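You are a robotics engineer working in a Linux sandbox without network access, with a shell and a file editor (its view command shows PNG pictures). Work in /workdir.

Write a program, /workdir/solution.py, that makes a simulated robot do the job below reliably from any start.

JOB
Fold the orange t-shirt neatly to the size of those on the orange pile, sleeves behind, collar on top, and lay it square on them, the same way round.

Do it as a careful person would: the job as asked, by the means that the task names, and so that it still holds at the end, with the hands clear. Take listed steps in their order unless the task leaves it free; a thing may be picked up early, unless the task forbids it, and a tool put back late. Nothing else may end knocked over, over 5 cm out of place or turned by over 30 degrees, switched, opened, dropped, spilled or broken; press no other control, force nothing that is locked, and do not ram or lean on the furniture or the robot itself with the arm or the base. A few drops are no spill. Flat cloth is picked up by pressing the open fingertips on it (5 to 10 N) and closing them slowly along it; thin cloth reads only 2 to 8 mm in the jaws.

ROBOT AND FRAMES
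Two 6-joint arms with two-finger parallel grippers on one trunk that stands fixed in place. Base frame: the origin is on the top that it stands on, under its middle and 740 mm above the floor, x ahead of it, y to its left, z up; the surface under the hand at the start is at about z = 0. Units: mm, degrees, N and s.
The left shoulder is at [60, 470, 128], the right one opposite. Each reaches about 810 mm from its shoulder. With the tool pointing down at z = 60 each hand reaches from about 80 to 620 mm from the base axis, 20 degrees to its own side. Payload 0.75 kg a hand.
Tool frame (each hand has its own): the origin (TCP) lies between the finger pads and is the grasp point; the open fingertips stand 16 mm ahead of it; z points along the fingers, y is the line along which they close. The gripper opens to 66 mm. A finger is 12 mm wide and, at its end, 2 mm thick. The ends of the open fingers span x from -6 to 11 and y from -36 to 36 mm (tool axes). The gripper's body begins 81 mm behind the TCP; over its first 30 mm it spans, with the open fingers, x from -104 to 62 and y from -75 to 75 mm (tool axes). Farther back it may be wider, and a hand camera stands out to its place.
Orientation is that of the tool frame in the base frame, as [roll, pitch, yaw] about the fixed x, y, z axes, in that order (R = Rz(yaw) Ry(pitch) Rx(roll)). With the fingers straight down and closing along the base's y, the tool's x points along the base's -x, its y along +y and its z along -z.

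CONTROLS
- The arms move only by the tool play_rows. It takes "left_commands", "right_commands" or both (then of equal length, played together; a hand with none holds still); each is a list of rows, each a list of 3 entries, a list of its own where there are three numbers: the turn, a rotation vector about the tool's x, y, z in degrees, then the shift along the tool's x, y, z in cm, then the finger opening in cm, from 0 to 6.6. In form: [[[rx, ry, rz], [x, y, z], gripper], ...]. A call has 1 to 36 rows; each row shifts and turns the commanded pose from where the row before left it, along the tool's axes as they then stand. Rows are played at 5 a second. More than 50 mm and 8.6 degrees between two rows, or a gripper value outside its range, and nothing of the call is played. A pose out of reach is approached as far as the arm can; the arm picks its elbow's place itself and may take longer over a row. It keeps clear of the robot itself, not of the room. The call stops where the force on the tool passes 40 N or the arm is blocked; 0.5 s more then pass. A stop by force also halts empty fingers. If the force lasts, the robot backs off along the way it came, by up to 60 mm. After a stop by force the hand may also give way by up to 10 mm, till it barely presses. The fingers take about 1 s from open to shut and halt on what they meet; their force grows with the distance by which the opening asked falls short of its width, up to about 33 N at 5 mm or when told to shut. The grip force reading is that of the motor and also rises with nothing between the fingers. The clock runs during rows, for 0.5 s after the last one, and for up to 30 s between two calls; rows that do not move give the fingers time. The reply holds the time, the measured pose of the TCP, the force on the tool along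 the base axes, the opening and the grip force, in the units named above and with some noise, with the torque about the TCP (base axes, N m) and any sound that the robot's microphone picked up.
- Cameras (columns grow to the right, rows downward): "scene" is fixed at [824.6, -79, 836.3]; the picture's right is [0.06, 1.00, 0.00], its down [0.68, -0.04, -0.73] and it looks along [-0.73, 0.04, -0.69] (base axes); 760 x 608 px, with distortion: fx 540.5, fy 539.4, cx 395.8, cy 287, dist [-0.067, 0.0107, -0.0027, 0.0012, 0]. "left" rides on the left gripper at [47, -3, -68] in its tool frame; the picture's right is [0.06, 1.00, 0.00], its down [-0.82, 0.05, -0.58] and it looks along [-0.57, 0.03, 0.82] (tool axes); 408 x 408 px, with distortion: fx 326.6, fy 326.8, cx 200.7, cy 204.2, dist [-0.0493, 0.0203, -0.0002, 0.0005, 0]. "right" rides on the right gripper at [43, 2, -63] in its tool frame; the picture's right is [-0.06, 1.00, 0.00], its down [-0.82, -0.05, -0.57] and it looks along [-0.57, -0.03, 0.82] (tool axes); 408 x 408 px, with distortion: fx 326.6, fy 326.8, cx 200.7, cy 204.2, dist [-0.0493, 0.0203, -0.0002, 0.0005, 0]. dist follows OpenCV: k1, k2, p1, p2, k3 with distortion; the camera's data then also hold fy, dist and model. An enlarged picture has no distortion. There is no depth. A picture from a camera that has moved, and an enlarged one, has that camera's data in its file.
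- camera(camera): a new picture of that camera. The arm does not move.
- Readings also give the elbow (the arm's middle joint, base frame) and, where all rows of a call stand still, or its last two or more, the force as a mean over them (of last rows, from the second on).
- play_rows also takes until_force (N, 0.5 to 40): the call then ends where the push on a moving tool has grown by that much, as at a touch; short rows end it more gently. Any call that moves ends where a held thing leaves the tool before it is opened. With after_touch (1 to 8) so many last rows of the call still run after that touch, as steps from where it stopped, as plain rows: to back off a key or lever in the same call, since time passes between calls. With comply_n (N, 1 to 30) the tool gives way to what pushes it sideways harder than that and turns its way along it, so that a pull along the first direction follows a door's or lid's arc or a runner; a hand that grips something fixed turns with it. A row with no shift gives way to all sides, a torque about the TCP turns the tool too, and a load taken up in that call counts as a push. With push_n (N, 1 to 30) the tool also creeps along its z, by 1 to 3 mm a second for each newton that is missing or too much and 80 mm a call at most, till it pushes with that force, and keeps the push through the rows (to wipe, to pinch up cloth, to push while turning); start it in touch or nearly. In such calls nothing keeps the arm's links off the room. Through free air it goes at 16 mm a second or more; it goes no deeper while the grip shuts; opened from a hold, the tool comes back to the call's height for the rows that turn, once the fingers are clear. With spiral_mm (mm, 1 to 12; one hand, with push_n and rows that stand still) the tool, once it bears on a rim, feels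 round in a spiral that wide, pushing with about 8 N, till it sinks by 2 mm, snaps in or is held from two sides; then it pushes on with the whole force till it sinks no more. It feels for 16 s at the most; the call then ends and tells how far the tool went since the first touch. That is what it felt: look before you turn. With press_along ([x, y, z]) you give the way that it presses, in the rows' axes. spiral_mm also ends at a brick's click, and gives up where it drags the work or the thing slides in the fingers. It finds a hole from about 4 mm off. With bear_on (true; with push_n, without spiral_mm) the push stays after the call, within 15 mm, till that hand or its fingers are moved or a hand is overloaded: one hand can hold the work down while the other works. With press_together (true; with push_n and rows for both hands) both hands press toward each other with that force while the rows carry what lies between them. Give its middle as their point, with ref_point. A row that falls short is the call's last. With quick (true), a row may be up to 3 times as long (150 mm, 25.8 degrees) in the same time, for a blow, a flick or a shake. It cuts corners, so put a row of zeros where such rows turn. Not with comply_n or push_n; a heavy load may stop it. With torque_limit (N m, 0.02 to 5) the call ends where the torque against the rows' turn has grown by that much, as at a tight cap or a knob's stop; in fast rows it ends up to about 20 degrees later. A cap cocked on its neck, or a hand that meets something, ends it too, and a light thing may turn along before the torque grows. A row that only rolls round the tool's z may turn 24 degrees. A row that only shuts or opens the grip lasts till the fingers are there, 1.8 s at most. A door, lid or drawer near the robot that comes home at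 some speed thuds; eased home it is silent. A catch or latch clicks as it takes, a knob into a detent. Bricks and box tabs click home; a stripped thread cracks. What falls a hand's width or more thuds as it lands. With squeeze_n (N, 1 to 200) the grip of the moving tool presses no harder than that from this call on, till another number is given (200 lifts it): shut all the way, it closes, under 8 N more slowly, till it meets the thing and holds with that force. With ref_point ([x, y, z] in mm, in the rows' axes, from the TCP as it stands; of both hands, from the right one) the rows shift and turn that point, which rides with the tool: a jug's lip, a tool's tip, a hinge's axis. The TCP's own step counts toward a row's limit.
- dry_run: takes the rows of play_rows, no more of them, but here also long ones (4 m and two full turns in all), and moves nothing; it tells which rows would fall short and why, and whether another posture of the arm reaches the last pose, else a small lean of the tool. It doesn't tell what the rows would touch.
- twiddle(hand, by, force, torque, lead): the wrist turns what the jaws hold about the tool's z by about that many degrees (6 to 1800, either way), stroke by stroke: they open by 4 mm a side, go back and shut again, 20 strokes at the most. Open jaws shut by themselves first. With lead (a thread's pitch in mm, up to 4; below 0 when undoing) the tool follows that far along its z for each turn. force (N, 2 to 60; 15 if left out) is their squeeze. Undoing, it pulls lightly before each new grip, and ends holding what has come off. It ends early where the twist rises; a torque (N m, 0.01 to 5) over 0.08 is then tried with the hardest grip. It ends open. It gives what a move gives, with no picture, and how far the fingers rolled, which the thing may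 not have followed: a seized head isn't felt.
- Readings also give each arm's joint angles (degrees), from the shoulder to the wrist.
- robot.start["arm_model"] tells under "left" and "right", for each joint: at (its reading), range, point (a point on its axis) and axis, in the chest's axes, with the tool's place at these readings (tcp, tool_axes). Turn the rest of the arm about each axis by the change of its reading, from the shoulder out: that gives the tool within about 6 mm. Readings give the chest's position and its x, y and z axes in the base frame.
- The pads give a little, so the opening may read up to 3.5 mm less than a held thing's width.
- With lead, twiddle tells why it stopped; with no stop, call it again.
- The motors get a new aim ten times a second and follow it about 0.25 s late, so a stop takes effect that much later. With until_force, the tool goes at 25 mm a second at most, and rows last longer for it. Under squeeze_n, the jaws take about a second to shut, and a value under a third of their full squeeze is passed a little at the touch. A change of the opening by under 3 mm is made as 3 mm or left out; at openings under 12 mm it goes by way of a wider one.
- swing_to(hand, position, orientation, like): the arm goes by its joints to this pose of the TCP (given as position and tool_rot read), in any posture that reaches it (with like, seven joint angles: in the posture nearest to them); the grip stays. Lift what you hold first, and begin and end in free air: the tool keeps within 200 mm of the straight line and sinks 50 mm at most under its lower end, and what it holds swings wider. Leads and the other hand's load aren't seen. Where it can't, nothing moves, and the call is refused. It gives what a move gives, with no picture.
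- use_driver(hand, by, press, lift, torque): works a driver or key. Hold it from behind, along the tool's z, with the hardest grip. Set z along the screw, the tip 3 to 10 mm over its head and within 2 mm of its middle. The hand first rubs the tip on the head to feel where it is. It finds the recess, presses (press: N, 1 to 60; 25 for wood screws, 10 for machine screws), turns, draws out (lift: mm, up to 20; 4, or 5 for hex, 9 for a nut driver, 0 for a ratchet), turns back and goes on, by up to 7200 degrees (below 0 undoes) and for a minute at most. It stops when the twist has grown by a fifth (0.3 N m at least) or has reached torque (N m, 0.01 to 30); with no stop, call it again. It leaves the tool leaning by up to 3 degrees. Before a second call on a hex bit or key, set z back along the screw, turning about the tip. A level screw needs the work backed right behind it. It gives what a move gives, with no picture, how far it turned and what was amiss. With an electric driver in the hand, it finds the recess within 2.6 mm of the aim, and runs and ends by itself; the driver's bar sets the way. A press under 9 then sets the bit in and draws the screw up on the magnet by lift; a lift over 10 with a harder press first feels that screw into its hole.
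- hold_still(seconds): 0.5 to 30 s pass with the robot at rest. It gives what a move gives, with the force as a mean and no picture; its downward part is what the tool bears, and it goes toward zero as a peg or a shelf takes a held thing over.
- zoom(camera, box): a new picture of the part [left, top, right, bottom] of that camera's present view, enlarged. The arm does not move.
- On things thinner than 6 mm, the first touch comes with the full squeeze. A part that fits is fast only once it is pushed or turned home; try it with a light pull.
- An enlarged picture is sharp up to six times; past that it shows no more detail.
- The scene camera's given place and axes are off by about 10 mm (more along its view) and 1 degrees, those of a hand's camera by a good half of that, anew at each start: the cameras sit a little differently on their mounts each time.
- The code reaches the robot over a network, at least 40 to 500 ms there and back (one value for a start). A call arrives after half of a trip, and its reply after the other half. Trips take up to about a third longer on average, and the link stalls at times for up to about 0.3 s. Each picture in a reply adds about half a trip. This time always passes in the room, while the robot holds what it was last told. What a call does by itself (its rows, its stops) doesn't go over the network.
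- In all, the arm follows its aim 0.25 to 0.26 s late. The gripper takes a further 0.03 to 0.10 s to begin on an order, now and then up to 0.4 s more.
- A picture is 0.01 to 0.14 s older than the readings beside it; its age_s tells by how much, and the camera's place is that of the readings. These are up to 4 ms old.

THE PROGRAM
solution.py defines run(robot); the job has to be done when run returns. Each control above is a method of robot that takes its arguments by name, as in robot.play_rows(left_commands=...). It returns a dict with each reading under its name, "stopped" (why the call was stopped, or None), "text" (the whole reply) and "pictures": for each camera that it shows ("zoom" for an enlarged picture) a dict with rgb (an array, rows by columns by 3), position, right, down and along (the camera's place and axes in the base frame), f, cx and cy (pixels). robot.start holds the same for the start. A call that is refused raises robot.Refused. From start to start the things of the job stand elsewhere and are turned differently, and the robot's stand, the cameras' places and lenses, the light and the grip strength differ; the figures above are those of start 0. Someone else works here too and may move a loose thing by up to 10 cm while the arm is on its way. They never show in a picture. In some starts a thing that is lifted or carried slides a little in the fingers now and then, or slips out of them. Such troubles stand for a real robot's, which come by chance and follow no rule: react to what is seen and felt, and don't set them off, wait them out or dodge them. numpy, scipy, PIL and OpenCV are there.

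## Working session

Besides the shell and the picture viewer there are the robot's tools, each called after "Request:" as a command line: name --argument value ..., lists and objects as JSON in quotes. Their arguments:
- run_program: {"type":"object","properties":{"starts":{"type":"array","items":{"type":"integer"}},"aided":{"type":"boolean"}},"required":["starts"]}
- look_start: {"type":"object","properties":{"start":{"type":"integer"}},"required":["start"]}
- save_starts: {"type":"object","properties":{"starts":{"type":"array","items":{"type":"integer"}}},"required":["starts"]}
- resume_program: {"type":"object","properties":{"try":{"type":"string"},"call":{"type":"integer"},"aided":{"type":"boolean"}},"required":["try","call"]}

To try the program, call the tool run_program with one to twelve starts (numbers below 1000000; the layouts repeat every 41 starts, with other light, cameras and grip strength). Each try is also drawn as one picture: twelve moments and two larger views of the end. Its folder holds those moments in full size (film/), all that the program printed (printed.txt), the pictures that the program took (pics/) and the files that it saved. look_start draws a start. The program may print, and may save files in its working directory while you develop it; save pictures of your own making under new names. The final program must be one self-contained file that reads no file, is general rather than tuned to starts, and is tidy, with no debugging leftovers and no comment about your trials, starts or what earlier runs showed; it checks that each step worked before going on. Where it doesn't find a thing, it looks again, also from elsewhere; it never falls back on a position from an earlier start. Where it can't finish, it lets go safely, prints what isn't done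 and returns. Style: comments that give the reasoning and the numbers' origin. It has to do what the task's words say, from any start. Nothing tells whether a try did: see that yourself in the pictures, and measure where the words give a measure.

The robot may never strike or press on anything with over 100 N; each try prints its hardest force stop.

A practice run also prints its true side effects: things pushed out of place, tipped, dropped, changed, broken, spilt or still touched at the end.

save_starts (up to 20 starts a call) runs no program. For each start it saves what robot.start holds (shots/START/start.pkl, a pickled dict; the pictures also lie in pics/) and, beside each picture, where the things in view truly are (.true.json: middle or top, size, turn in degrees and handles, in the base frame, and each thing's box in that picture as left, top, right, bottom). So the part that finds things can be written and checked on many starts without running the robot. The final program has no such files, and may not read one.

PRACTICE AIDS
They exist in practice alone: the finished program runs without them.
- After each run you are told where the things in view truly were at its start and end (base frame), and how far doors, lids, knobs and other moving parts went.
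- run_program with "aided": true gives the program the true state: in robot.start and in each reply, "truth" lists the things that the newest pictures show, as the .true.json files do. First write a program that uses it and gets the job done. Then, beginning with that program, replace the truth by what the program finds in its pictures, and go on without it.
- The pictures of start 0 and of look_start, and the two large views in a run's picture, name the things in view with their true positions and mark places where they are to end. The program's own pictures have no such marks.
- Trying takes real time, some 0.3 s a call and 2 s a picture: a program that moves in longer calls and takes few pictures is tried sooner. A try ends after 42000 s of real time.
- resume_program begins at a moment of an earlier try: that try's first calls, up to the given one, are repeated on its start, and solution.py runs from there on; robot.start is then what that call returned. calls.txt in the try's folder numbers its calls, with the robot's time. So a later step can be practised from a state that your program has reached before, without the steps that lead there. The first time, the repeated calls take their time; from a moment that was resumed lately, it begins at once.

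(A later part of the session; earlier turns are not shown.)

```bash
cd /workdir/dev; cat m.py u.py w.py
```

```text
# ---------------------------------------------------------------------------
# The job
# ---------------------------------------------------------------------------

class GiveUp(Exception):
    """The job cannot be finished."""


class Misfolded(Exception):
    """The shirt has to be spread anew."""


class Job:
    def __init__(self, robot):
        self.arms = Arms(robot)
        self.eyes = Eyes(robot, self.arms)
        self.folds = Folds()
        self.pile = self.room = self.far_edge = self.stops = self.places = None
        self.table = self.mask = None  # the newest map of the shirt, and where it covers the table
        self.grips_left = 60
        self.looks = 0  #D

    # --- Finding things

    def survey(self):
        """A map of all the table in front of the robot."""
        x, y = GRID[..., 0], GRID[..., 1]
        front = ((x > 0) & (x < 700) & (np.abs(y) < 520) & (np.hypot(x, y) > 80)
                 & (np.hypot(x - SHOULDER['left'][0], np.abs(y) - SHOULDER['left'][1]) > 150))
        self.park()
        table = TableMap([self.eyes.take('scene')], z=FEATURE_Z)
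        return self.eyes.fill(table, lambda seen: front | grown(seen.orange, 30), 8)

    def calibrate(self):
        table = self.survey()
        centres = [middle_of(mask) for mask in pieces(table.orange, neck=35)]
        views = list(table.views)
        for hand in HANDS:
            self.arms.go_park(other(hand))
            views += self.eyes.varied_views(hand, centres, 9, 0)
        pairs = matched_rays(views, centres)
        errors, gaps = fit_errors(views, pairs)
        log('calibrated', len(gaps), np.median(gaps), errors)  #D
        self.eyes.errors = errors
        self.arms.offset = {hand: errors[hand][:6] for hand in HANDS}
        views = [view.correct(errors) for view in views]
        pile, others = find_pile(TableMap(views, z=FEATURE_Z))
        self.far_edge = TableMap(views, z=0.0).far_edge()
        self.set_pile(pile)
        return outline(others[0])

    def set_pile(self, pile):
        moved = self.pile is None or distance(pile.corners(), self.pile.corners()).max() > 25
        pile.top = PILE_TOP
        self.pile, self.room = pile, Room(pile, self.far_edge)
        log('pile', self.pile.__dict__, 'edge', self.far_edge)  #D
        if moved:
            t0 = time.time()  #D
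            self.stops = stopovers(self.room, pile)
            self.places = flat_places(self.room, self.stops)
            log('places %.0f s' % (time.time() - t0), [(int(c), l.origin, l.angle) for c, l in self.places[:3]])  #D

    def measure_pile(self):
        """Finds the pile anew, from straight above, in case it has been moved."""
        near, shirt = polygon_mask(self.pile.corners(margin=25)), grown(self.mask, 12)
        self.park()
        table = self.eyes.fill(TableMap(z=FEATURE_Z), lambda seen: (near | grown(seen.orange & ~shirt, 20))
                               & (self.room.to_robot > 20), 3)
        pile, _ = find_pile(table, ~shirt)
        self.note('pile', table)  #D
        if pile is None:
            pile, _ = find_pile(self.survey(), ~shirt)
        if pile is None:
            raise GiveUp('the pile is not to be seen')
        self.set_pile(pile)

    def park(self):
        for hand in HANDS:
            self.arms.go_park(hand)

    def note(self, tag, table, **more):  #D
        self.looks += 1  #D
        dump('look%02d' % self.looks, dict(views=[v.__dict__ for v in table.views], pile=self.pile.__dict__, edge=self.far_edge, errors=self.eyes.errors, truth=self.arms.reply.get('truth'), commanded=self.arms.commanded, clock=self.arms.reply['clock'], marks=getattr(self, 'marks', []), tag=tag, z=table.z, felt=self.arms.table_felt, **more))  #D
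        log('LOOK', self.looks, tag, len(table.views), 't', self.arms.reply['clock'], [(t['centre'], t.get('top_z'), t.get('lies_open')) for t in self.arms.reply.get('truth', []) if 'neck' in t])  #D

    def look(self, expected, z=CLOTH_Z):
        """Maps the shirt, which is expected round these points of the table."""
        near = grown(hull_of(expected), 20)
        off_pile = ~polygon_mask(self.pile.corners(margin=14))
        free = (self.room.to_things > 10) & (self.room.to_edge > -40)
        self.park()
        table = TableMap(z=z, pile=self.pile)
        for region in (near, free):
            self.eyes.fill(table, lambda seen: free & (region | grown(seen.orange & off_pile, 30)), 6)
            if found := pieces(table.orange & off_pile):
                self.table, self.mask = table, found[0]
                self.note(getattr(self, 'tag', ''), table)  #D
                return
        raise GiveUp('the shirt is not to be seen')

    # --- Handling

    def attempt(self, moves, carry):
        """Runs moves, which grip and carry, and lets go whatever happens. Tells whether all went as planned."""
        self.grips_left -= 1
        if self.grips_left < 0:
            raise GiveUp('too many tries')
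        log('CARRY', self.tag, '%.2f' % carry.strain, {h: (w[0, :4], w[-1, :4]) for h, w in carry.ways.items()})  #D
        self.marks = [w[i, :2] for w in carry.ways.values() for i in (0, -1)]  #D
        try:
            moves()
            return True
        except Blocked as trouble:
            log('BLOCKED', trouble)  #D
            return False
        finally:
            release(self.arms, list(carry.paths), min(carry.opening - 16, 40))

    def carry_out(self, carry, z=CLOTH_Z):
        """Pinches, carries, lets go and looks."""
        def moves():
            pinch(self.arms, carry)
            top = int(np.argmax(next(iter(carry.ways.values()))[:, 2])) + 2  #D
            if carry.pace > 40: follow(self.arms, carry, 2, top); self.eyes.take('scene'); return follow(self.arms, carry, top)  #D
            follow(self.arms, carry)

        done = self.attempt(moves, carry)
        self.look(carry.footprint if done and carry.footprint is not None else outline(self.mask), z)
        return done

    # --- Spreading

    def spread(self):
        """Lays the shirt out until it is flat, front down and where it can be folded. Returns how it lies."""
        hem, hung, tries = None, False, 0
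        while True:
            lie = self.folds.lie(self.mask)
            light, _ = print_marks(self.table, self.mask)
            print_at = middle_of(light) if area(light) > 400 else None
            flat = tracked(fit_lie(self.mask, [[*lie.origin, lie.angle]]), self.mask, (1, -1))
            log('  area %.0f match %.2f front %d print %s flaws %.0f' % (area(self.mask) / 1000, lie.match, front_up(lie, print_at), print_at, flaws(flat, self.mask)), flat.origin, flat.angle)  #D
            if (print_at is None and flaws(flat, self.mask) < FLAT_ENOUGH
                    and np.isfinite(folding_strain(self.room, flat, self.stops))):
                return flat
            if hem and hem.full and print_at is not None:
                hem.side, hem.sure = -hem.side, True
            elif hem and hem.full:
                hem.sure = True
            carry = hem and tries < 4 and self.lay_by_hem(self.hem_again(hem), hem.side if hem.sure else 0)
            if not carry and lie.match > 0.84:
                carry = self.lay_by_fit(lie, print_at, tries < 4)
            if not carry and hung:
                carry = self.lay_by_ends()
            carry = carry or self.hang(hung)
            tries = tries + 1 if carry.by_hem else 0
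            hung = self.carry_out(carry) and carry.footprint is not None or hung
            hem = carry if carry.by_hem else None

    def hem_again(self, last):
        """The grips at the hem's corners, which the last lay has left on top and in front; None if they are not there."""
        grips = []
        for released, opposite in zip(last.released, last.released[::-1]):
            outward = unit(last.direction + unit(released - opposite))
            corner = corner_near(self.mask, released + 24 * outward, outward)
            if distance(corner, released) > 70:
                return None
            grips.append(corner - 24 * outward)
        return grips

    def lay_by_hem(self, grips, side):
        """side: toward which side of the grips' line the hands must lead for the front to end down; 0 if unknown."""
        if grips is None:
            return None
        lays = Lays(grips, 2 * HEM_GRIP[1] + 6, HEM_DROP, (side,) if side else (1, -1))
        carry, full = lays.onto(self.places), True
        if not carry or (side and 30 * carry.strain > self.places[0][0] + SWAP):
            swap = lays.crosswise(self.room)
            log('  swap?', carry and 30 * carry.strain, swap and 30 * swap.strain)  #D
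            if swap and (not carry or 30 * swap.strain < 45):
                carry, full = swap, False
        if carry:
            carry.by_hem, carry.full, carry.sure = True, full, bool(side)
            self.tag = 'hem' if full else 'swap'  #D
        return carry

    def lay_by_fit(self, lie, print_at, by_hem):
        """The hem's corners make the shirt flat; the cuffs, or a corner and the far cuff, bring them out."""
        def grips(*corners):
            if all(lie.is_free(mirrored(corner, side)) for corner, _, side in corners):
                return [corner_grip(lie, self.mask, mirrored(corner, side), mirrored(grip, side)) for corner, grip, side in corners]
            return None

        carry = by_hem and self.lay_by_hem(grips((HEM, HEM_GRIP, 1), (HEM, HEM_GRIP, -1)), front_up(lie, print_at))
        if not carry and (cuffs := grips((CUFF_TOP, CUFF_GRIP, 1), (CUFF_TOP, CUFF_GRIP, -1))):
            carry = Lays(cuffs, 2 * CUFF_GRIP[1], 345.0).anywhere(self.room)
            self.tag = 'cuffs'  #D
        for side in (1, -1):
            if not carry and (ends := grips((HEM, HEM_GRIP, side), (CUFF_TOP, CUFF_GRIP, -side))):
                carry = Lays(ends, 480.0, 290.0).anywhere(self.room)
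                self.tag = 'diag'  #D
        return carry

    def lay_by_ends(self):
        """Laid in a line, the shirt has a hem corner at one end and the far cuff at the other."""
        ends = farthest_pair(self.mask)
        if distance(*ends) < 455:
            return None
        grips = [tip_near(self.mask, end)[0] for end in ends]
        apart_now = distance(*grips)
        self.tag = 'ends'  #D
        return Lays(grips, max(min(apart_now + 35, 485), apart_now + 5), 290.0).anywhere(self.room)

    def hang(self, hung):
        """Hangs the shirt up by what stands out most; after a lay that is the end that trailed."""
        points = outline(self.mask)[::4]
        if hung and self.released is not None:
            order = np.argsort(-distance(points, self.released))
        else:
            order = np.argsort(-distance(points, middle_of(self.mask)))
        tried = []
        for point in points[order]:
            if all(distance(point, earlier) > 50 for earlier in tried):
                tried.append(point)
                if carry := plan_line(self.room, *tip_near(self.mask, point)):
                    self.released = next(iter(carry.ways.values()))[-1, :2]
                    self.tag = 'hang'  #D
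                    return carry
        raise GiveUp('the shirt is out of reach')

    # --- Folding

    def fold_side(self, lie, side, x, line):
        """Turns the edge over at x until it keeps within line. Returns the Lie, which may have shifted."""
        for tries in range(3):
            spine, out = lie.unfolded(np.array([x, 0.0])), side * left_of(lie.up)
            reach = edge_at(self.mask, spine, out)
            log('  side', side, x, 'reach', reach, 'line', line, lie.origin, lie.angle)  #D
            if reach < line + 22:
                return lie
            # The fold at the hem may have drawn the edge in, or the other way round.
            cloth = max(reach, HEM[1]) if tries == 0 else reach
            carry = plan_side_fold(lie, spine + reach * out, x, side, cloth, line)
            if carry is None:
                break
            self.tag = 'side%+d' % side + ('hem' if x < 100 else 'slv')  #D
            self.carry_out(carry)
            lie = tracked(lie, self.mask, (-1,) if side == 1 else ())
        raise Misfolded

    def fold(self, lie):
        """Folds both sides onto the back and the collar's half over the hem. Returns the folded shirt."""
        for side in (1, -1):
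            for x, line in side_lines(self.pile)[::self.order]:
                lie = self.fold_side(lie, side, x, line)
        for _ in range(3):
            feet = [lie.unfolded(np.array([200.0, side * SHOULDER_Y])) for side in (1, -1)]
            reaches = [edge_at(self.mask, foot, lie.up) for foot in feet]
            log('  shoulders', reaches, lie.origin, lie.angle)  #D
            if max(reaches) < 60:
                break
            carry = min(reaches) > 185 and plan_cross_fold(
                lie, [foot + reach * lie.up for foot, reach in zip(feet, reaches)], self.pile.length)
            if not carry:
                raise Misfolded
            self.tag = 'cross'  #D
            carry.footprint = folded_at(lie, self.pile).corners()
            self.carry_out(carry, FOLDED_Z)
        return self.folded_shirt()

    def folded_shirt(self):
        stack = printed_stack(self.table, self.mask)
        if stack is None:
            raise Misfolded
        sticks_out = (np.abs(stack.local(outline(self.mask))) - (stack.length / 2, stack.width / 2)).max()
        log('  folded %.0f x %.0f sticks %.0f square %.2f' % (stack.width, stack.length, sticks_out, squareness(self.mask)), stack.centre, heading(stack.up))  #D
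        return stack

    # --- Onto the pile

    def print_of(self, expected, z):
        """The print's middle and direction on the shirt that is expected there, from one picture; or None."""
        ring = expected.centre + 90 * toward(np.arange(0.0, 360, 30)).T
        view = self.eyes.view_of(lifted(ring, z))
        if view is None:
            return None
        table = TableMap([view], z)
        self.note('peek', table, centre=expected.centre)  #D
        cloth = table.orange & polygon_mask(expected.corners(margin=25))
        return print_place(table, hull_of(GRID[cloth])) if area(cloth) > SMALLEST_GARMENT else None

    def tow(self, carry, stack, print_turn):
        """print_turn: the angle from the print's direction to the collar's."""
        (hand,) = carry.paths
        scoop(self.arms, carry)
        gripped = self.arms.tip(hand)[:2]
        log('  scooped', self.arms.width(hand), 'grip local', stack.local(gripped), carry.hitch.grip, carry.hitch.lead)  #D
        grips = grips_at(carry.states)
        gone = np.cumsum(np.r_[0, distance(grips[1:], grips[:-1])])
        row = int(np.argmin(np.abs(gone[-1] - gone - 190)))
        if carry.goal is not self.pile or gone[row] < 100:
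            return follow(self.arms, carry, 3)
        # How the shirt really trails is seen on the way, while there is still room to steer.
        follow(self.arms, carry, 3, row + 3)
        angle = carry.states[row, 2] - carry.hitch.lead
        here = self.arms.tip(hand)[:2]

        def at(degrees):
            return Stack(here - carry.hitch.grip @ np.array([toward(degrees), toward(degrees + 90)]),
                         toward(degrees), stack.width, stack.length, 0.0)
        found = self.print_of(at(angle), 35.0)
        off = wrap(heading(found[1]) + print_turn - angle) if found else 0.0
        log('  mid-look off %.1f gone %.0f' % (off, gone[row]), found, here, grips[row])  #D
        # An error in the lead shows in full only after a pull of some bar lengths.
        hitch = Hitch(carry.hitch.grip, carry.hitch.lead - off / (1.15 - np.exp(-gone[row] / TOW_BAR)))
        rest = 2 < abs(off) < 25 and plan_tow_on(self.room, carry, at(angle + off), hitch)
        self.arms.go_park(other(hand))
        if rest:
            log('  rest', rest.states)  #D
            return follow(self.arms, rest)
        return follow(self.arms, carry, row + 3)

    def put_on_pile(self, stack):
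        self.measure_pile()
        for _ in range(3):
            carry = plan_transfer(self.room, stack, self.stops, self.mask)
            if carry is None:
                raise GiveUp('no way to tow')
            middle, direction = print_place(self.table, self.mask)
            self.tag = 'tow%.0f' % carry.hitch.lead  #D
            log('  tow course', carry.states[[0, -1]])  #D
            done = self.attempt(partial(self.tow, carry, stack, heading(stack.up) - heading(direction)), carry)
            if carry.goal is self.pile and done:
                self.park()
                table = self.eyes.fill(TableMap(z=55.0), lambda seen: polygon_mask(self.pile.corners(30)), 3)
                self.note('final', table, centre=self.pile.centre)  #D
                found = print_place(table, hull_of(GRID[table.orange & polygon_mask(self.pile.corners(40))]))
                turned = wrap(heading(found[1]) - heading(direction))
                centre = found[0] + turn(2, turned)[:2, :2] @ (stack.centre - middle)
                log('  FINAL off', self.pile.local(centre), 'turn %.1f' % wrap(heading(stack.up) + turned - heading(self.pile.up)))  #D
                return
            self.look(carry.goal.corners() if done else stack.corners(), FOLDED_Z)
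            stack = self.folded_shirt()

    def run(self):
        self.released = None
        self.order = 1 if int(self.arms.reply['left_position'][0] * 10) % 2 else -1  #D
        log('order', self.order)  #D
        self.look(self.calibrate())
        while True:
            try:
                return self.put_on_pile(self.fold(self.spread()))
            except Misfolded:
                log('MISFOLDED')  #D
                return  #D


PILE_TOP = 42.0
FOLDED_Z = 15.0
FLAT_ENOUGH = 24.0
SWAP = 45.0


def run(robot):
    job = Job(robot)
    job.grips_left = 17  #D
    try:
        job.run()
    except GiveUp as reason:
        log('GIVE UP', reason)  #D
        print('Not done:', reason)
    job.park()


# ---------------------------------------------------------------------------
# Sliding the pile
# ---------------------------------------------------------------------------

PUSH_Z = 9.0        # the fingertips meet the lower shirt, and the upper ones ride along
PUSH_RUN = 30.0     # they come down this far behind it
FINGER_HALF = 7.0   # from a fingertip's middle to the side that pushes
SPIN_RADIUS = 80.0  # how far the pile's underside is from its middle, on average


def arc_poses(start, end, parts):
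    """Poses (x, y, heading) on the circular arcs between poses (..., 3), at these parts of the way."""
    swing, chord = wrap(end[..., 2:] - start[..., 2:]), (end - start)[..., None, :2]
    scale = parts * np.sinc(swing * parts / 360) / np.sinc(swing / 360)
    turned = turn(2, swing * (parts - 1) / 2)[..., :2, :2] @ chord[..., None]
    return np.concatenate([start[..., None, :2] + scale[..., None] * turned[..., 0],
                           (start[..., 2:] + swing * parts)[..., None]], -1)


def push_contacts(pile, start, end):
    """For pushes between poses: where the fingers touch (pile axes), their heading there, how far
    the force slants from that, and how far the place is from the nearest corner."""
    swing, chord = wrap(end[..., 2] - start[..., 2]), (end - start)[..., :2]
    course = np.degrees(np.arctan2(chord[..., 1], chord[..., 0])) - swing / 2 - start[..., 2]
    slant = wrap(4 * course) / 4
    face = np.round(course - slant)
    depth, breadth = np.where(face % 180 == 0, *np.reshape([[pile.length, pile.width], [pile.width, pile.length]],
                                                           (2, 2) + (1,) * face.ndim)) / 2
    # To turn the pile, the force has to pass its middle on the outside of the bend.
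    bend = 2 * np.sin(np.radians(swing / 2)) / np.maximum(distance(chord, 0), 1)
    aside = -SPIN_RADIUS**2 * bend / np.cos(np.radians(slant)) - depth * np.tan(np.radians(slant))
    local = turn(2, face)[..., :2, :2] @ np.stack([-depth - FINGER_HALF, aside], -1)[..., None]
    return local[..., 0], face, slant, breadth - np.abs(aside)


def push_way(pile, start, end, lean):
    local, face, _, _ = push_contacts(pile, start, end)
    count = int(max(distance(start[:2], end[:2]) / 40, abs(wrap(end[2] - start[2])) / 10)) + 2
    poses = arc_poses(start, end, np.linspace(0, 1, count))
    tips = placed(local[None], poses[:, :2], toward(poses[:, 2]).T)[:, 0]
    yaws = poses[:, 2] + face
    tips = np.vstack([tips[0] - PUSH_RUN * toward(yaws[0]), tips, tips[-1] - PUSH_RUN * toward(yaws[-1])])
    return np.c_[lifted(tips, PUSH_Z), np.r_[yaws[0], yaws, yaws[-1]], np.full(len(tips), lean)]


def push(arms, carry):
    (hand, path), = carry.paths.items()
    hover(arms, carry)
    over = shifted(hand, path[1], [0, 0, 22])
    arms.play([({hand: over}, None, 30)])
    lag = np.clip(fingertip(hand, over) - arms.tip(hand), -10, 10) * (0, 0, 1)
    for first in range(1, len(path), 3):
        arms.play([({hand: shifted(hand, q, lag)}, None, carry.pace) for q in path[first:first + 3]])
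        lag[2] += 0.8 * np.clip(PUSH_Z + arms.table_felt[hand] - arms.tip(hand)[2], -6, 6)
    arms.play([({hand: shifted(hand, path[-1], [0, 0, HOVER_Z])}, None, 30)])


def scoop2(arms, carry):
    """Slides the lower fingers under the shirt's edges and shuts the jaws on all its layers."""
    hands = list(carry.paths)
    start = {hand: carry.ways[hand][0, :3] for hand in hands}

    def go(wanted, pace):
        aims = {hand: shifted(hand, carry.paths[hand][1], wanted[hand] - start[hand]) for hand in hands}
        arms.play([(aims, None, pace)])
        return aims

    hover(arms, carry)
    go({hand: start[hand] + [0, 0, 22] for hand in hands}, 30)
    go({hand: start[hand] + np.clip(start[hand] + [0, 0, 22] - arms.tip(hand), -10, 10) - [0, 0, 2] for hand in hands}, 10)
    for hand in hands:
        arms.table_felt[hand] = arms.tip(hand)[2] - start[hand][2]
    log('felt', arms.table_felt)  #D
    lag = {hand: np.array([0, 0, 2.0]) for hand in hands}
    for part in np.linspace(0, 1, 6):
        wanted = {hand: start[hand] + part * (carry.ways[hand][1, :3] - start[hand]) + [0, 0, arms.table_felt[hand] + 2]
                  for hand in hands}
        aims = go({hand: wanted[hand] + lag[hand] for hand in hands}, 8)
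        log('glide', [wanted[hand] - arms.tip(hand) for hand in hands])  #D
        for hand in hands:
            lag[hand] += np.array([0.5, 0.5, 0.8]) * np.clip(wanted[hand] - arms.tip(hand), -8, 8)
    shut(arms, aims)


def withdraw(arms, outs, opening=30.0):
    here = {hand: arms.aim(hand) for hand in outs}
    arms.holding = set()
    arms.play([(here, opening, ROW_MM)])
    arms.play([({hand: shifted(hand, here[hand], [*(d * outs[hand]), z]) for hand in outs}, None, 20) for d, z in ((55, 8), (70, 70))])


def side_carry(stack, pile, mask, from_fold=62.0, depth=26.0, grip_in=30.0):
    along = from_fold - stack.length / 2
    hang = stack.length - from_fold
    spine = stack.point(np.array([along, 0.0]))
    a0 = heading(stack.up); a1 = a0 + wrap(heading(pile.up) - a0)
    collar = pile.centre + pile.up * stack.length / 2
    top = pile.top
    poses = [[*spine, 70, a0], [*(spine + 20 * stack.up), 140, a0], [*(spine + 40 * stack.up), top + hang + 25, a0]]
    poses += [[*(collar - d * hang * pile.up), top + h * hang + 12, a1] for d, h in ((0.1, 1.1), (0.15, 0.92), (0.45, 0.75), (0.72, 0.52), (0.9, 0.28))]
    poses += [[*(collar - hang * pile.up), top + 24, a1]]
    poses = np.array(poses)
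    poses = np.vstack([poses[:2], smooth(poses[2:4], 80), poses[4:]])
    ways = {}
    for side in (1, -1):
        out = side * left_of(stack.up)
        hand = 'left' if out[1] > 0 else 'right'
        reach = edge_at(mask, spine, out)
        rows = [[*(spine + (reach + step - SCOOP_AHEAD) * out), SCOOP_RISE, heading(out) - 90, 0, SCOOP_TILT] for step in (SCOOP_RUN, -depth)]
        half = reach - depth - SCOOP_AHEAD
        for n, (x, y, z, a) in enumerate(poses):
            h = half + (0 if n < 1 else 5)
            rows.append([*(np.array([x, y]) + side * h * toward(a + 90)), z, rows[0][3] + a - a0, 0, SCOOP_TILT])
        ways[hand] = np.array(rows)
    return Carry(ways, SCOOP_OPENING, 22.0, (0,))
```

```bash
cd /workdir/dev; cat e18.py e19.py e20.py e12lib.py r.py layouts.py d.py t10.py t11.py fake.py; sed -n 1,75p z.py
```

```text
def true_pile(job):
    r = job.arms.robot.camera(camera='scene')
    t = sorted([t for t in r.get('truth', []) if 'folded' in t['name']], key=lambda t: -t['centre'][2])
    return [np.array([*x['centre'][:2], x['yaw'] + 90.0]) for x in t]


def run(robot):
    job = restore(robot, '/workdir/runs/014_start11/look05.pkl', 11, 15.0)
    arms, pile = job.arms, job.pile
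    pile.width, pile.length = 189.0, 229.0
    FREE_Y[1] = 700
    now = np.array([*pile.centre, heading(pile.up)])
    goals = [(300, 330, 153), (316, 475, 153), (440, 260, 195), (430, 420, 195), (400, 290, 150), (316, 475, 153), (430, 300, 243), (316, 475, 153)]
    for goal in goals:
        goal = np.array(goal, float)
        t = true_pile(job)
        if t:
            now = t[-1].copy(); now[2] = last + wrap(2 * (now[2] - last)) / 2 if 'last' in dir() else now[2]
        log('NOTE true', t, 'goal', goal, push_contacts(pile, now, goal))
        carry = easiest(Carry({'left': push_way(pile, now, goal, lean)}, FULLY_OPEN, 20.0, (0,)) for lean in (20, 5))
        if not carry:
            log('NOTE impossible'); continue
        log(np.c_[carry.ways['left'], carry.paths['left'][1:]], carry.strain, carry.flips)
        push(arms, carry)
        last = goal[2]
        if not t: now = goal
        job.park()
    log('NOTE true', true_pile(job))


def true_pile(job):
    r = job.arms.robot.camera(camera='scene')
    t = sorted([t for t in r.get('truth', []) if 'folded' in t['name']], key=lambda t: -t['centre'][2])
    return [np.array([*x['centre'][:2], x['yaw'] + 90.0]) for x in t]


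def run(robot):
    job = restore(robot, '/workdir/runs/014_start11/look05.pkl', 11, 15.0)
    arms, pile = job.arms, job.pile
    stack = job.folded_shirt()
    pile.width, pile.length = 189.0, 229.0
    FREE_Y[1] = 700
    home = np.array([*pile.centre, heading(pile.up)])
    goal = np.array([305.0, 300, 170])
    log(push_contacts(pile, home, goal))
    push(arms, Carry({'left': push_way(pile, home, goal, 20)}, FULLY_OPEN, 20.0, (0,)))
    job.park()
    t = true_pile(job)
    now = t[0] if t else goal
    log('NOTE true', t)
    pile.centre, pile.up = now[:2], toward(now[2])
    stack.length = 228.0
    carry = side_carry(stack, pile, job.mask)
    for h in HANDS: log(np.c_[carry.ways[h], carry.paths[h][1:]], carry.strain)
    scoop2(arms, carry)
    log('grip', [stack.local(arms.tip(h)[:2]) for h in HANDS])
    n = len(carry.paths['left'])
    snap(job, 'scene', 'shut')
    for i, j in zip([3, 5, 6, n - 5, n - 4, n - 2], [5, 6, n - 5, n - 4, n - 2, n]):
        follow(arms, carry, i, j)
        snap(job, 'scene', i)
    withdraw(arms, {h: toward(carry.ways[h][-1, 3] + 90) for h in HANDS})
    snap(job, 'scene', 'free')
    top_look(job, 'final')


def plan_side2(lie, mask, side, lines):
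    out = side * left_of(lie.up)
    best = []
    for sleeve_tilt in (-50.0, -25.0, 0.0):
        ways = []
        for (x, line), tilt in zip(lines, (-45.0, sleeve_tilt)):
            spine = lie.unfolded(np.array([x, 0.0]))
            reach = edge_at(mask, spine, out)
            ways.append(fold_way(spine + reach * out, spine + (2 * line + SIDE_LOOP - reach) * out, -out, 25.0, 36.0, 14.0, tilt))
        carry = easiest(Carry(dict(zip(hands, ways)), 36.0, 22.0, (0, 25, -25, 45, -45)) for hands in (HANDS, HANDS[::-1]))
        if carry:
            carry.strain += (50 + sleeve_tilt) / 500
            best.append(carry)
    return easiest(best)


def show_plan(carry):
    for h in carry.paths:
        axes = forward(h, carry.paths[h][1:])[3]
        log(h, carry.strain, '\n', np.c_[carry.ways[h], carry.paths[h][1:], 100 * axes[:, :, 2]])


def run(robot):
    job = restore(robot, '/workdir/runs/014_start11/look01.pkl' if False else '/workdir/runs/013_start11/look01.pkl', 11)
    job.pile.width, job.pile.length = 186.0, 226.0
    lie = tracked(flat_lie(job.mask), job.mask, (1, -1))
    log('NOTE', lie.origin, lie.angle)
    for side in (1, -1):
        carry = plan_side2(lie, job.mask, side, ((40.0, 86.0), (305.0, 96.0)))
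        show_plan(carry)
        job.tag = 'side'
        job.carry_out(carry)
        lie = tracked(lie, job.mask, (-1,) if side == 1 else ())
        log('NOTE', lie.origin, lie.angle, [[edge_at(job.mask, lie.unfolded(np.array([x, 0.0])), s * left_of(lie.up)) for x in (30, 120, 210, 300, 370)] for s in (1, -1)])
    feet = [lie.unfolded(np.array([200.0, side * SHOULDER_Y])) for side in (1, -1)]
    carry = plan_cross_fold(lie, [foot + edge_at(job.mask, foot, lie.up) * lie.up for foot in feet], job.pile.length)
    show_plan(carry)
    carry.footprint = folded_at(lie, job.pile).corners()
    job.carry_out(carry, FOLDED_Z)
    job.folded_shirt()


def aim_camera(job, hand, place, target):
    pic = pickle.load(open('/workdir/shots/11/start.pkl', 'rb'))
    class A:
        reply = pic
    tcp, axes = Arms.read_pose(A, hand)
    view = View(pic['pictures'][hand], hand, {})
    mount, mount_axes = (view.position - tcp) @ axes, axes.T @ view.axes
    along = unit(np.array(target, float) - place); right = unit(np.cross(along, [0, 0, 1.0])); down = np.cross(along, right)
    tool = np.array([right, down, along]).T @ mount_axes.T
    q = inverse(hand, np.array(place, float) - tool @ mount, tool)
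    log('camera posture', q, allowed(hand, q))
    return q


def snap(job, hand, tag):
    r = job.arms.robot.camera(camera=hand)
    log('SNAP', tag, [(t['name'][:3], t['centre'], t.get('yaw'), t.get('top_z')) for t in r.get('truth', [])])


def top_look(job, tag, z=55.0):
    job.park()
    table = job.eyes.fill(TableMap(z=z), lambda seen: polygon_mask(job.pile.corners(30)), 1)
    job.note(tag, table, centre=job.pile.centre)
    log('TRUTH', job.arms.reply.get('truth'))
    return table


def slip_out(arms, hand, out, opening=30.0):
    q = arms.aim(hand)
    arms.holding = set()
    arms.play([({hand: q}, opening, ROW_MM)])
    tip, axes = fingertip(hand, q), forward(hand, q)[3]
    steps = []
    for d, z in ((40, 10), (55, 60)):
        q2 = shifted(hand, q, [*(d * out), z])
        if not allowed(hand, q2):
            yaw = heading(-axes[:, 0]); flip = np.sign(toward(yaw + 90) @ out)
            q2 = posture(hand, tip + [*(d * out), z], yaw, tilt=flip * TOW_TILT)
        steps.append(({hand: q2}, None, 20))
    arms.play(steps)


def restore(robot, path, start, z=None, plan=False):
    """Debug only: a Job from a stored look."""
    D = pickle.load(open(path, 'rb')); S = pickle.load(open('/workdir/shots/%d/start.pkl' % (start % 41), 'rb'))
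    class Fake: pass
    fake = Fake(); fake.start = S
    job = Job(fake)
    job.arms.robot = job.eyes.robot = robot
    job.arms.reply = robot.start
    job.arms.commanded = D['commanded']
    job.arms.opening = {h: 66.0 for h in HANDS}
    job.eyes.errors = D['errors']; job.arms.offset = {h: D['errors'][h][:6] for h in HANDS}
    job.far_edge = D["edge"]; pile = Stack(**{k: D['pile'][k] for k in ('centre', 'up', 'width', 'length', 'top')})
    pile.top = 42.0
    if plan: job.set_pile(pile)
    else: job.pile, job.room = pile, Room(pile, job.far_edge)
    job.arms.table_felt.update(D.get('felt', {})); job.released = None; job.order = -1; job.tag = 'restored'
    def mk(d):
        v = View.__new__(View); v.__dict__.update(d); return v
    job.table = TableMap([mk(d) for d in D['views']], z or D.get('z', CLOTH_Z), pile=job.pile)
    job.mask = pieces(job.table.orange & ~polygon_mask(job.pile.corners(14)))[0]
    return job
PILES={0:(106,-209,-59),1:(314,391,84),2:(310,346,61),3:(304,364,63),4:(396,338,90),5:(225,249,93),6:(161,-274,-107),7:(172,-184,-78),8:(309,410,102),9:(421,399,97),11:(316,475,63),12:(191,-237,-120),13:(408,428,95),14:(243,215,87),16:(375,286,85),17:(305,309,116),18:(330,406,88),19:(148,-205,-62),20:(329,546,77),21:(373,440,87),22:(264,105,78),23:(247,206,63),25:(146,-199,-92),27:(215,-248,-78),29:(415,465,92),30:(246,280,118),32:(322,357,68),33:(180,-186,-78),34:(179,-252,-110),35:(207,-169,-59),36:(422,390,94),37:(332,338,87),38:(177,-272,-119),39:(222,-189,-73)}
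EDGES={0:634,1:597,2:585,3:602,4:582,5:560,6:640,7:622,8:492,9:578,11:590,12:640,13:574,14:466,16:590,17:590,18:594,19:674,20:562,21:590,22:430,23:450,25:690,27:650,29:590,30:438,32:610,33:675,34:660,35:632,36:604,37:590,38:626,39:616}
def room_of(s):
    x,y,a=PILES[s]; FREE_Y[:]=[-ROOM_HALF_WIDTH,ROOM_HALF_WIDTH]
    return Room(Stack(np.array([x,y],float),toward(a+90.),186.,226.,42.),EDGES[s])
PILES.update({10:(347,398,114),15:(364,445,90),24:(33,215,119),26:(230,-66,-63),28:(291,338,118),31:(319,436,119)})
EDGES.update({10:540,15:584,24:292,26:632,28:596,31:542,14:478,16:540,20:542,23:538,29:594,5:540,22:440})
PILES=dict(sorted(PILES.items()))
# offline helpers
import sys,os
os.chdir('/tmp')
exec(''.join(open('/workdir/dev/'+f).read() for f in os.environ.get('MODS','k.py v.py c.py y.py p.py s.py a.py g.py f.py z.py').split()))
sys.path.insert(0,'/workdir/dev')
from vis0 import tile,save
def mkview(d):
    v=View.__new__(View); v.__dict__.update(d); return v
def show(im):
    "map image -> picture with +x up, +y left"
    im=np.asarray(im)
    if im.dtype==bool: im=im*255
    im=np.clip(im,0,255).astype(np.uint8)
    if im.ndim==2: im=np.dstack([im]*3)
    return np.ascontiguousarray(im[::-1,::-1])
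def px(p):
    p=np.asarray(p,float); return np.stack([GRID.shape[1]-1-(p[...,1]-MAP_Y[0])/CELL,GRID.shape[0]-1-(p[...,0]-MAP_X[0])/CELL],-1)
def ipx(p): return tuple(int(round(v)) for v in px(p))
import os
os.environ['MODS']='k.py v.py c.py y.py p.py s.py a.py g.py f.py z.py m.py'
exec(open('/workdir/dev/looks.py').read().split("if __name__")[0])
from multiprocessing import Pool
class Stop(Exception): pass
def one(a):
    d,ns=a.split(':'); s=int(d.split('start')[1])%41
    class F: start=pickle.load(open(f'/workdir/shots/{s}/start.pkl','rb'))
    job=Job(F); ims=[]
    for n in ns.split(','):
        f=f'/workdir/runs/{d}/look{int(n):02d}.pkl'
        D,p,T=load_look(f); FREE_Y[:]=[-535,535]; job.far_edge=D['edge']; job.set_pile(p)
        job.table,job.mask=T,pieces(T.orange&~polygon_mask(p.corners(14)))[0]; job.released=None; job.tag=''
        def co(c,z=0): raise Stop(c)
        job.carry_out=co; t=time.time()
        im=show(T.colour); lie=job.folds.lie(job.mask)
        try: job.spread(); txt='FLAT'
        except Stop as e:
            c=e.args[0]; txt=f'{job.tag} {c.strain*30:.0f} f{front_up(lie,(lambda l:middle_of(l) if area(l)>400 else None)(print_marks(T,job.mask)[0]))}'
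            for h,w in c.ways.items():
                cv2.polylines(im,[px(w[:,:2]).astype(np.int32)],False,(255,0,0) if h=='left' else (0,0,255),1); cv2.circle(im,ipx(w[0,:2]),5,(0,0,0),2)
        txt=f'{s}:{n} m{lie.match:.2f} '+txt; print(txt,'%.1fs'%(time.time()-t),flush=True)
        im=cv2.resize(im[30:420,130:590],None,fx=.58,fy=.58,interpolation=cv2.INTER_AREA); cv2.putText(im,txt,(3,12),0,.45,(255,0,255),1); ims.append(im)
    return ims
save('/tmp/a.png',tile(sum(Pool(2).map(one,sys.argv[1:],1),[]),6))
exec(open('/workdir/dev/fake.py').read())
D=pickle.load(open(sys.argv[1] if len(sys.argv)>1 else '/workdir/runs/014_start11/look05.pkl','rb'))
run(R(D['commanded']))
# offline robot: follows commands exactly, returns stored pictures
import sys,os
os.chdir('/tmp'); exec(open('/workdir/solution.py').read())
S=pickle.load(open('/workdir/shots/11/start.pkl','rb'))
class R:
    start=dict(S)
    def __init__(s,cmd):
        s.pose={h:[np.array(cmd[h][0]),np.array(cmd[h][1])] for h in HANDS}; s.t=0; s.start=s.reply()
    def reply(s):
        r=dict(stopped=None,clock=s.t)
        for h in HANDS:
            r[h+'_position']=s.pose[h][0]; r[h+'_tool_rot']=Rotation.from_matrix(s.pose[h][1]).as_euler('xyz',degrees=True); r[h+'_width']=5; r[h+'_force']=[0,0,0]; r[h+'_finger_force']=0
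        return r
    def play_rows(s,left_commands=None,right_commands=None,**k):
        for h,rows in (('left',left_commands),('right',right_commands)):
            for t,d,g in rows or []:
                assert np.linalg.norm(t)<=8.6 and np.linalg.norm(d)<=5, (t,d)
                s.pose[h][0]=s.pose[h][0]+s.pose[h][1]@np.array(d)*10; s.pose[h][1]=s.pose[h][1]@Rotation.from_rotvec(t,degrees=True).as_matrix()
        s.t+=0.2*len(left_commands or right_commands)+0.5
        return s.reply()
    def camera(s,camera): return dict(pictures=S['pictures'])


# ---------------------------------------------------------------------------
# Onto the pile
# ---------------------------------------------------------------------------
# Often only one arm reaches the pile, and hung from one hand a folded shirt falls apart. So a
# finger slides under its edge, the jaws hold all layers, and the hand tows it low onto the pile.

SCOOP_TILT, SCOOP_OPENING = -55.0, 60.0  # any flatter, and the finger rail would meet the table
SCOOP_RUN, SCOOP_DEPTH = 24.0, 32.0      # the lower finger glides from this far outside to this far under
SCOOP_BITE = 26.0                        # the edge ends up this far behind the fingertips
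# From the lower fingertip to the middle between both, forward and up.
SCOOP_AHEAD, SCOOP_RISE = (SCOOP_OPENING / 2 + 1) * toward(-SCOOP_TILT)
TOW_TILT = -48.0
# Towed, the shirt follows like a trailer: it points from its centre of weight to the grip and
# turns about a pivot this far behind the grip. The fold's end is the heavier one.
TOW_BAR, HEAVY_SHIFT = 165.0, 20.0
LEADS = np.arange(90.0, 271, 22.5)  # angles from the collar to the grip; at the collar's end the layers are loose
SECOND_TOW = 25.0                   # what a tow costs by itself, in the measure of the other costs


def weight_centre(stack):
    return stack.centre - HEAVY_SHIFT * stack.up


def rim_along(stack, lead):
    """How far the stack's outline is from its centre of weight at this angle from its collar."""
    along, across = toward(lead)
    return min((stack.length / 2 + np.sign(along) * HEAVY_SHIFT) / max(abs(along), 1e-6),
               stack.width / 2 / max(abs(across), 1e-6))


class Hitch:
    """A grip on a folded shirt, given in the shirt's own axes, and the angle at which the shirt trails it."""

    def __init__(self, grip, lead):
        self.grip, self.lead = grip, lead

    @classmethod
    def at(cls, stack, lead):
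        return cls((rim_along(stack, lead) - SCOOP_BITE) * toward(lead) - [HEAVY_SHIFT, 0], lead)

    def state(self, stack):
        """The pivot's x and y and the heading of the tow."""
        angle = heading(stack.up) + self.lead
        return np.r_[stack.point(self.grip) - TOW_BAR * toward(angle), angle]

    def points(self, states, local):
        """Where points of the shirt lie at these states."""
        flat = states.reshape(-1, 3)
        found = placed(local - self.grip, grips_at(flat), toward(flat[:, 2] - self.lead).T)
        return found.reshape(states.shape[:-1] + local.shape)


def grips_at(states):
    return states[..., :2] + TOW_BAR * np.moveaxis(toward(states[..., 2]), 0, -1)


def tow_courses(start, end):
    """Ways from one state to another, each as six states: pull, turn on the spot, pull, turn, pull.
    The first way only pulls once while it turns, and so may miss the end."""
    angle = start[2]
    swing = wrap(end[2] - angle)
    ahead = toward(angle + swing / 2)
    pull = max((end - start)[:2] @ ahead, 0)
    courses = [np.linspace(start, start + [*pull * ahead, swing], 6)]
    for first in (0, 120):
        for last in (0, 50, 130, 240, 330):
            a, b = start[:2] + first * toward(angle), end[:2] - last * toward(end[2])
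            swing = wrap(heading(b - a) - angle)
            for middle in (angle + swing, angle + swing - 360 * np.sign(swing))[:1 + int(abs(swing) > 110)]:
                final = middle + wrap(end[2] - middle)
                courses.append([start, [*a, angle], [*a, middle], [*b, middle], [*b, final], [*end[:2], final]])
    return np.array(courses)
```

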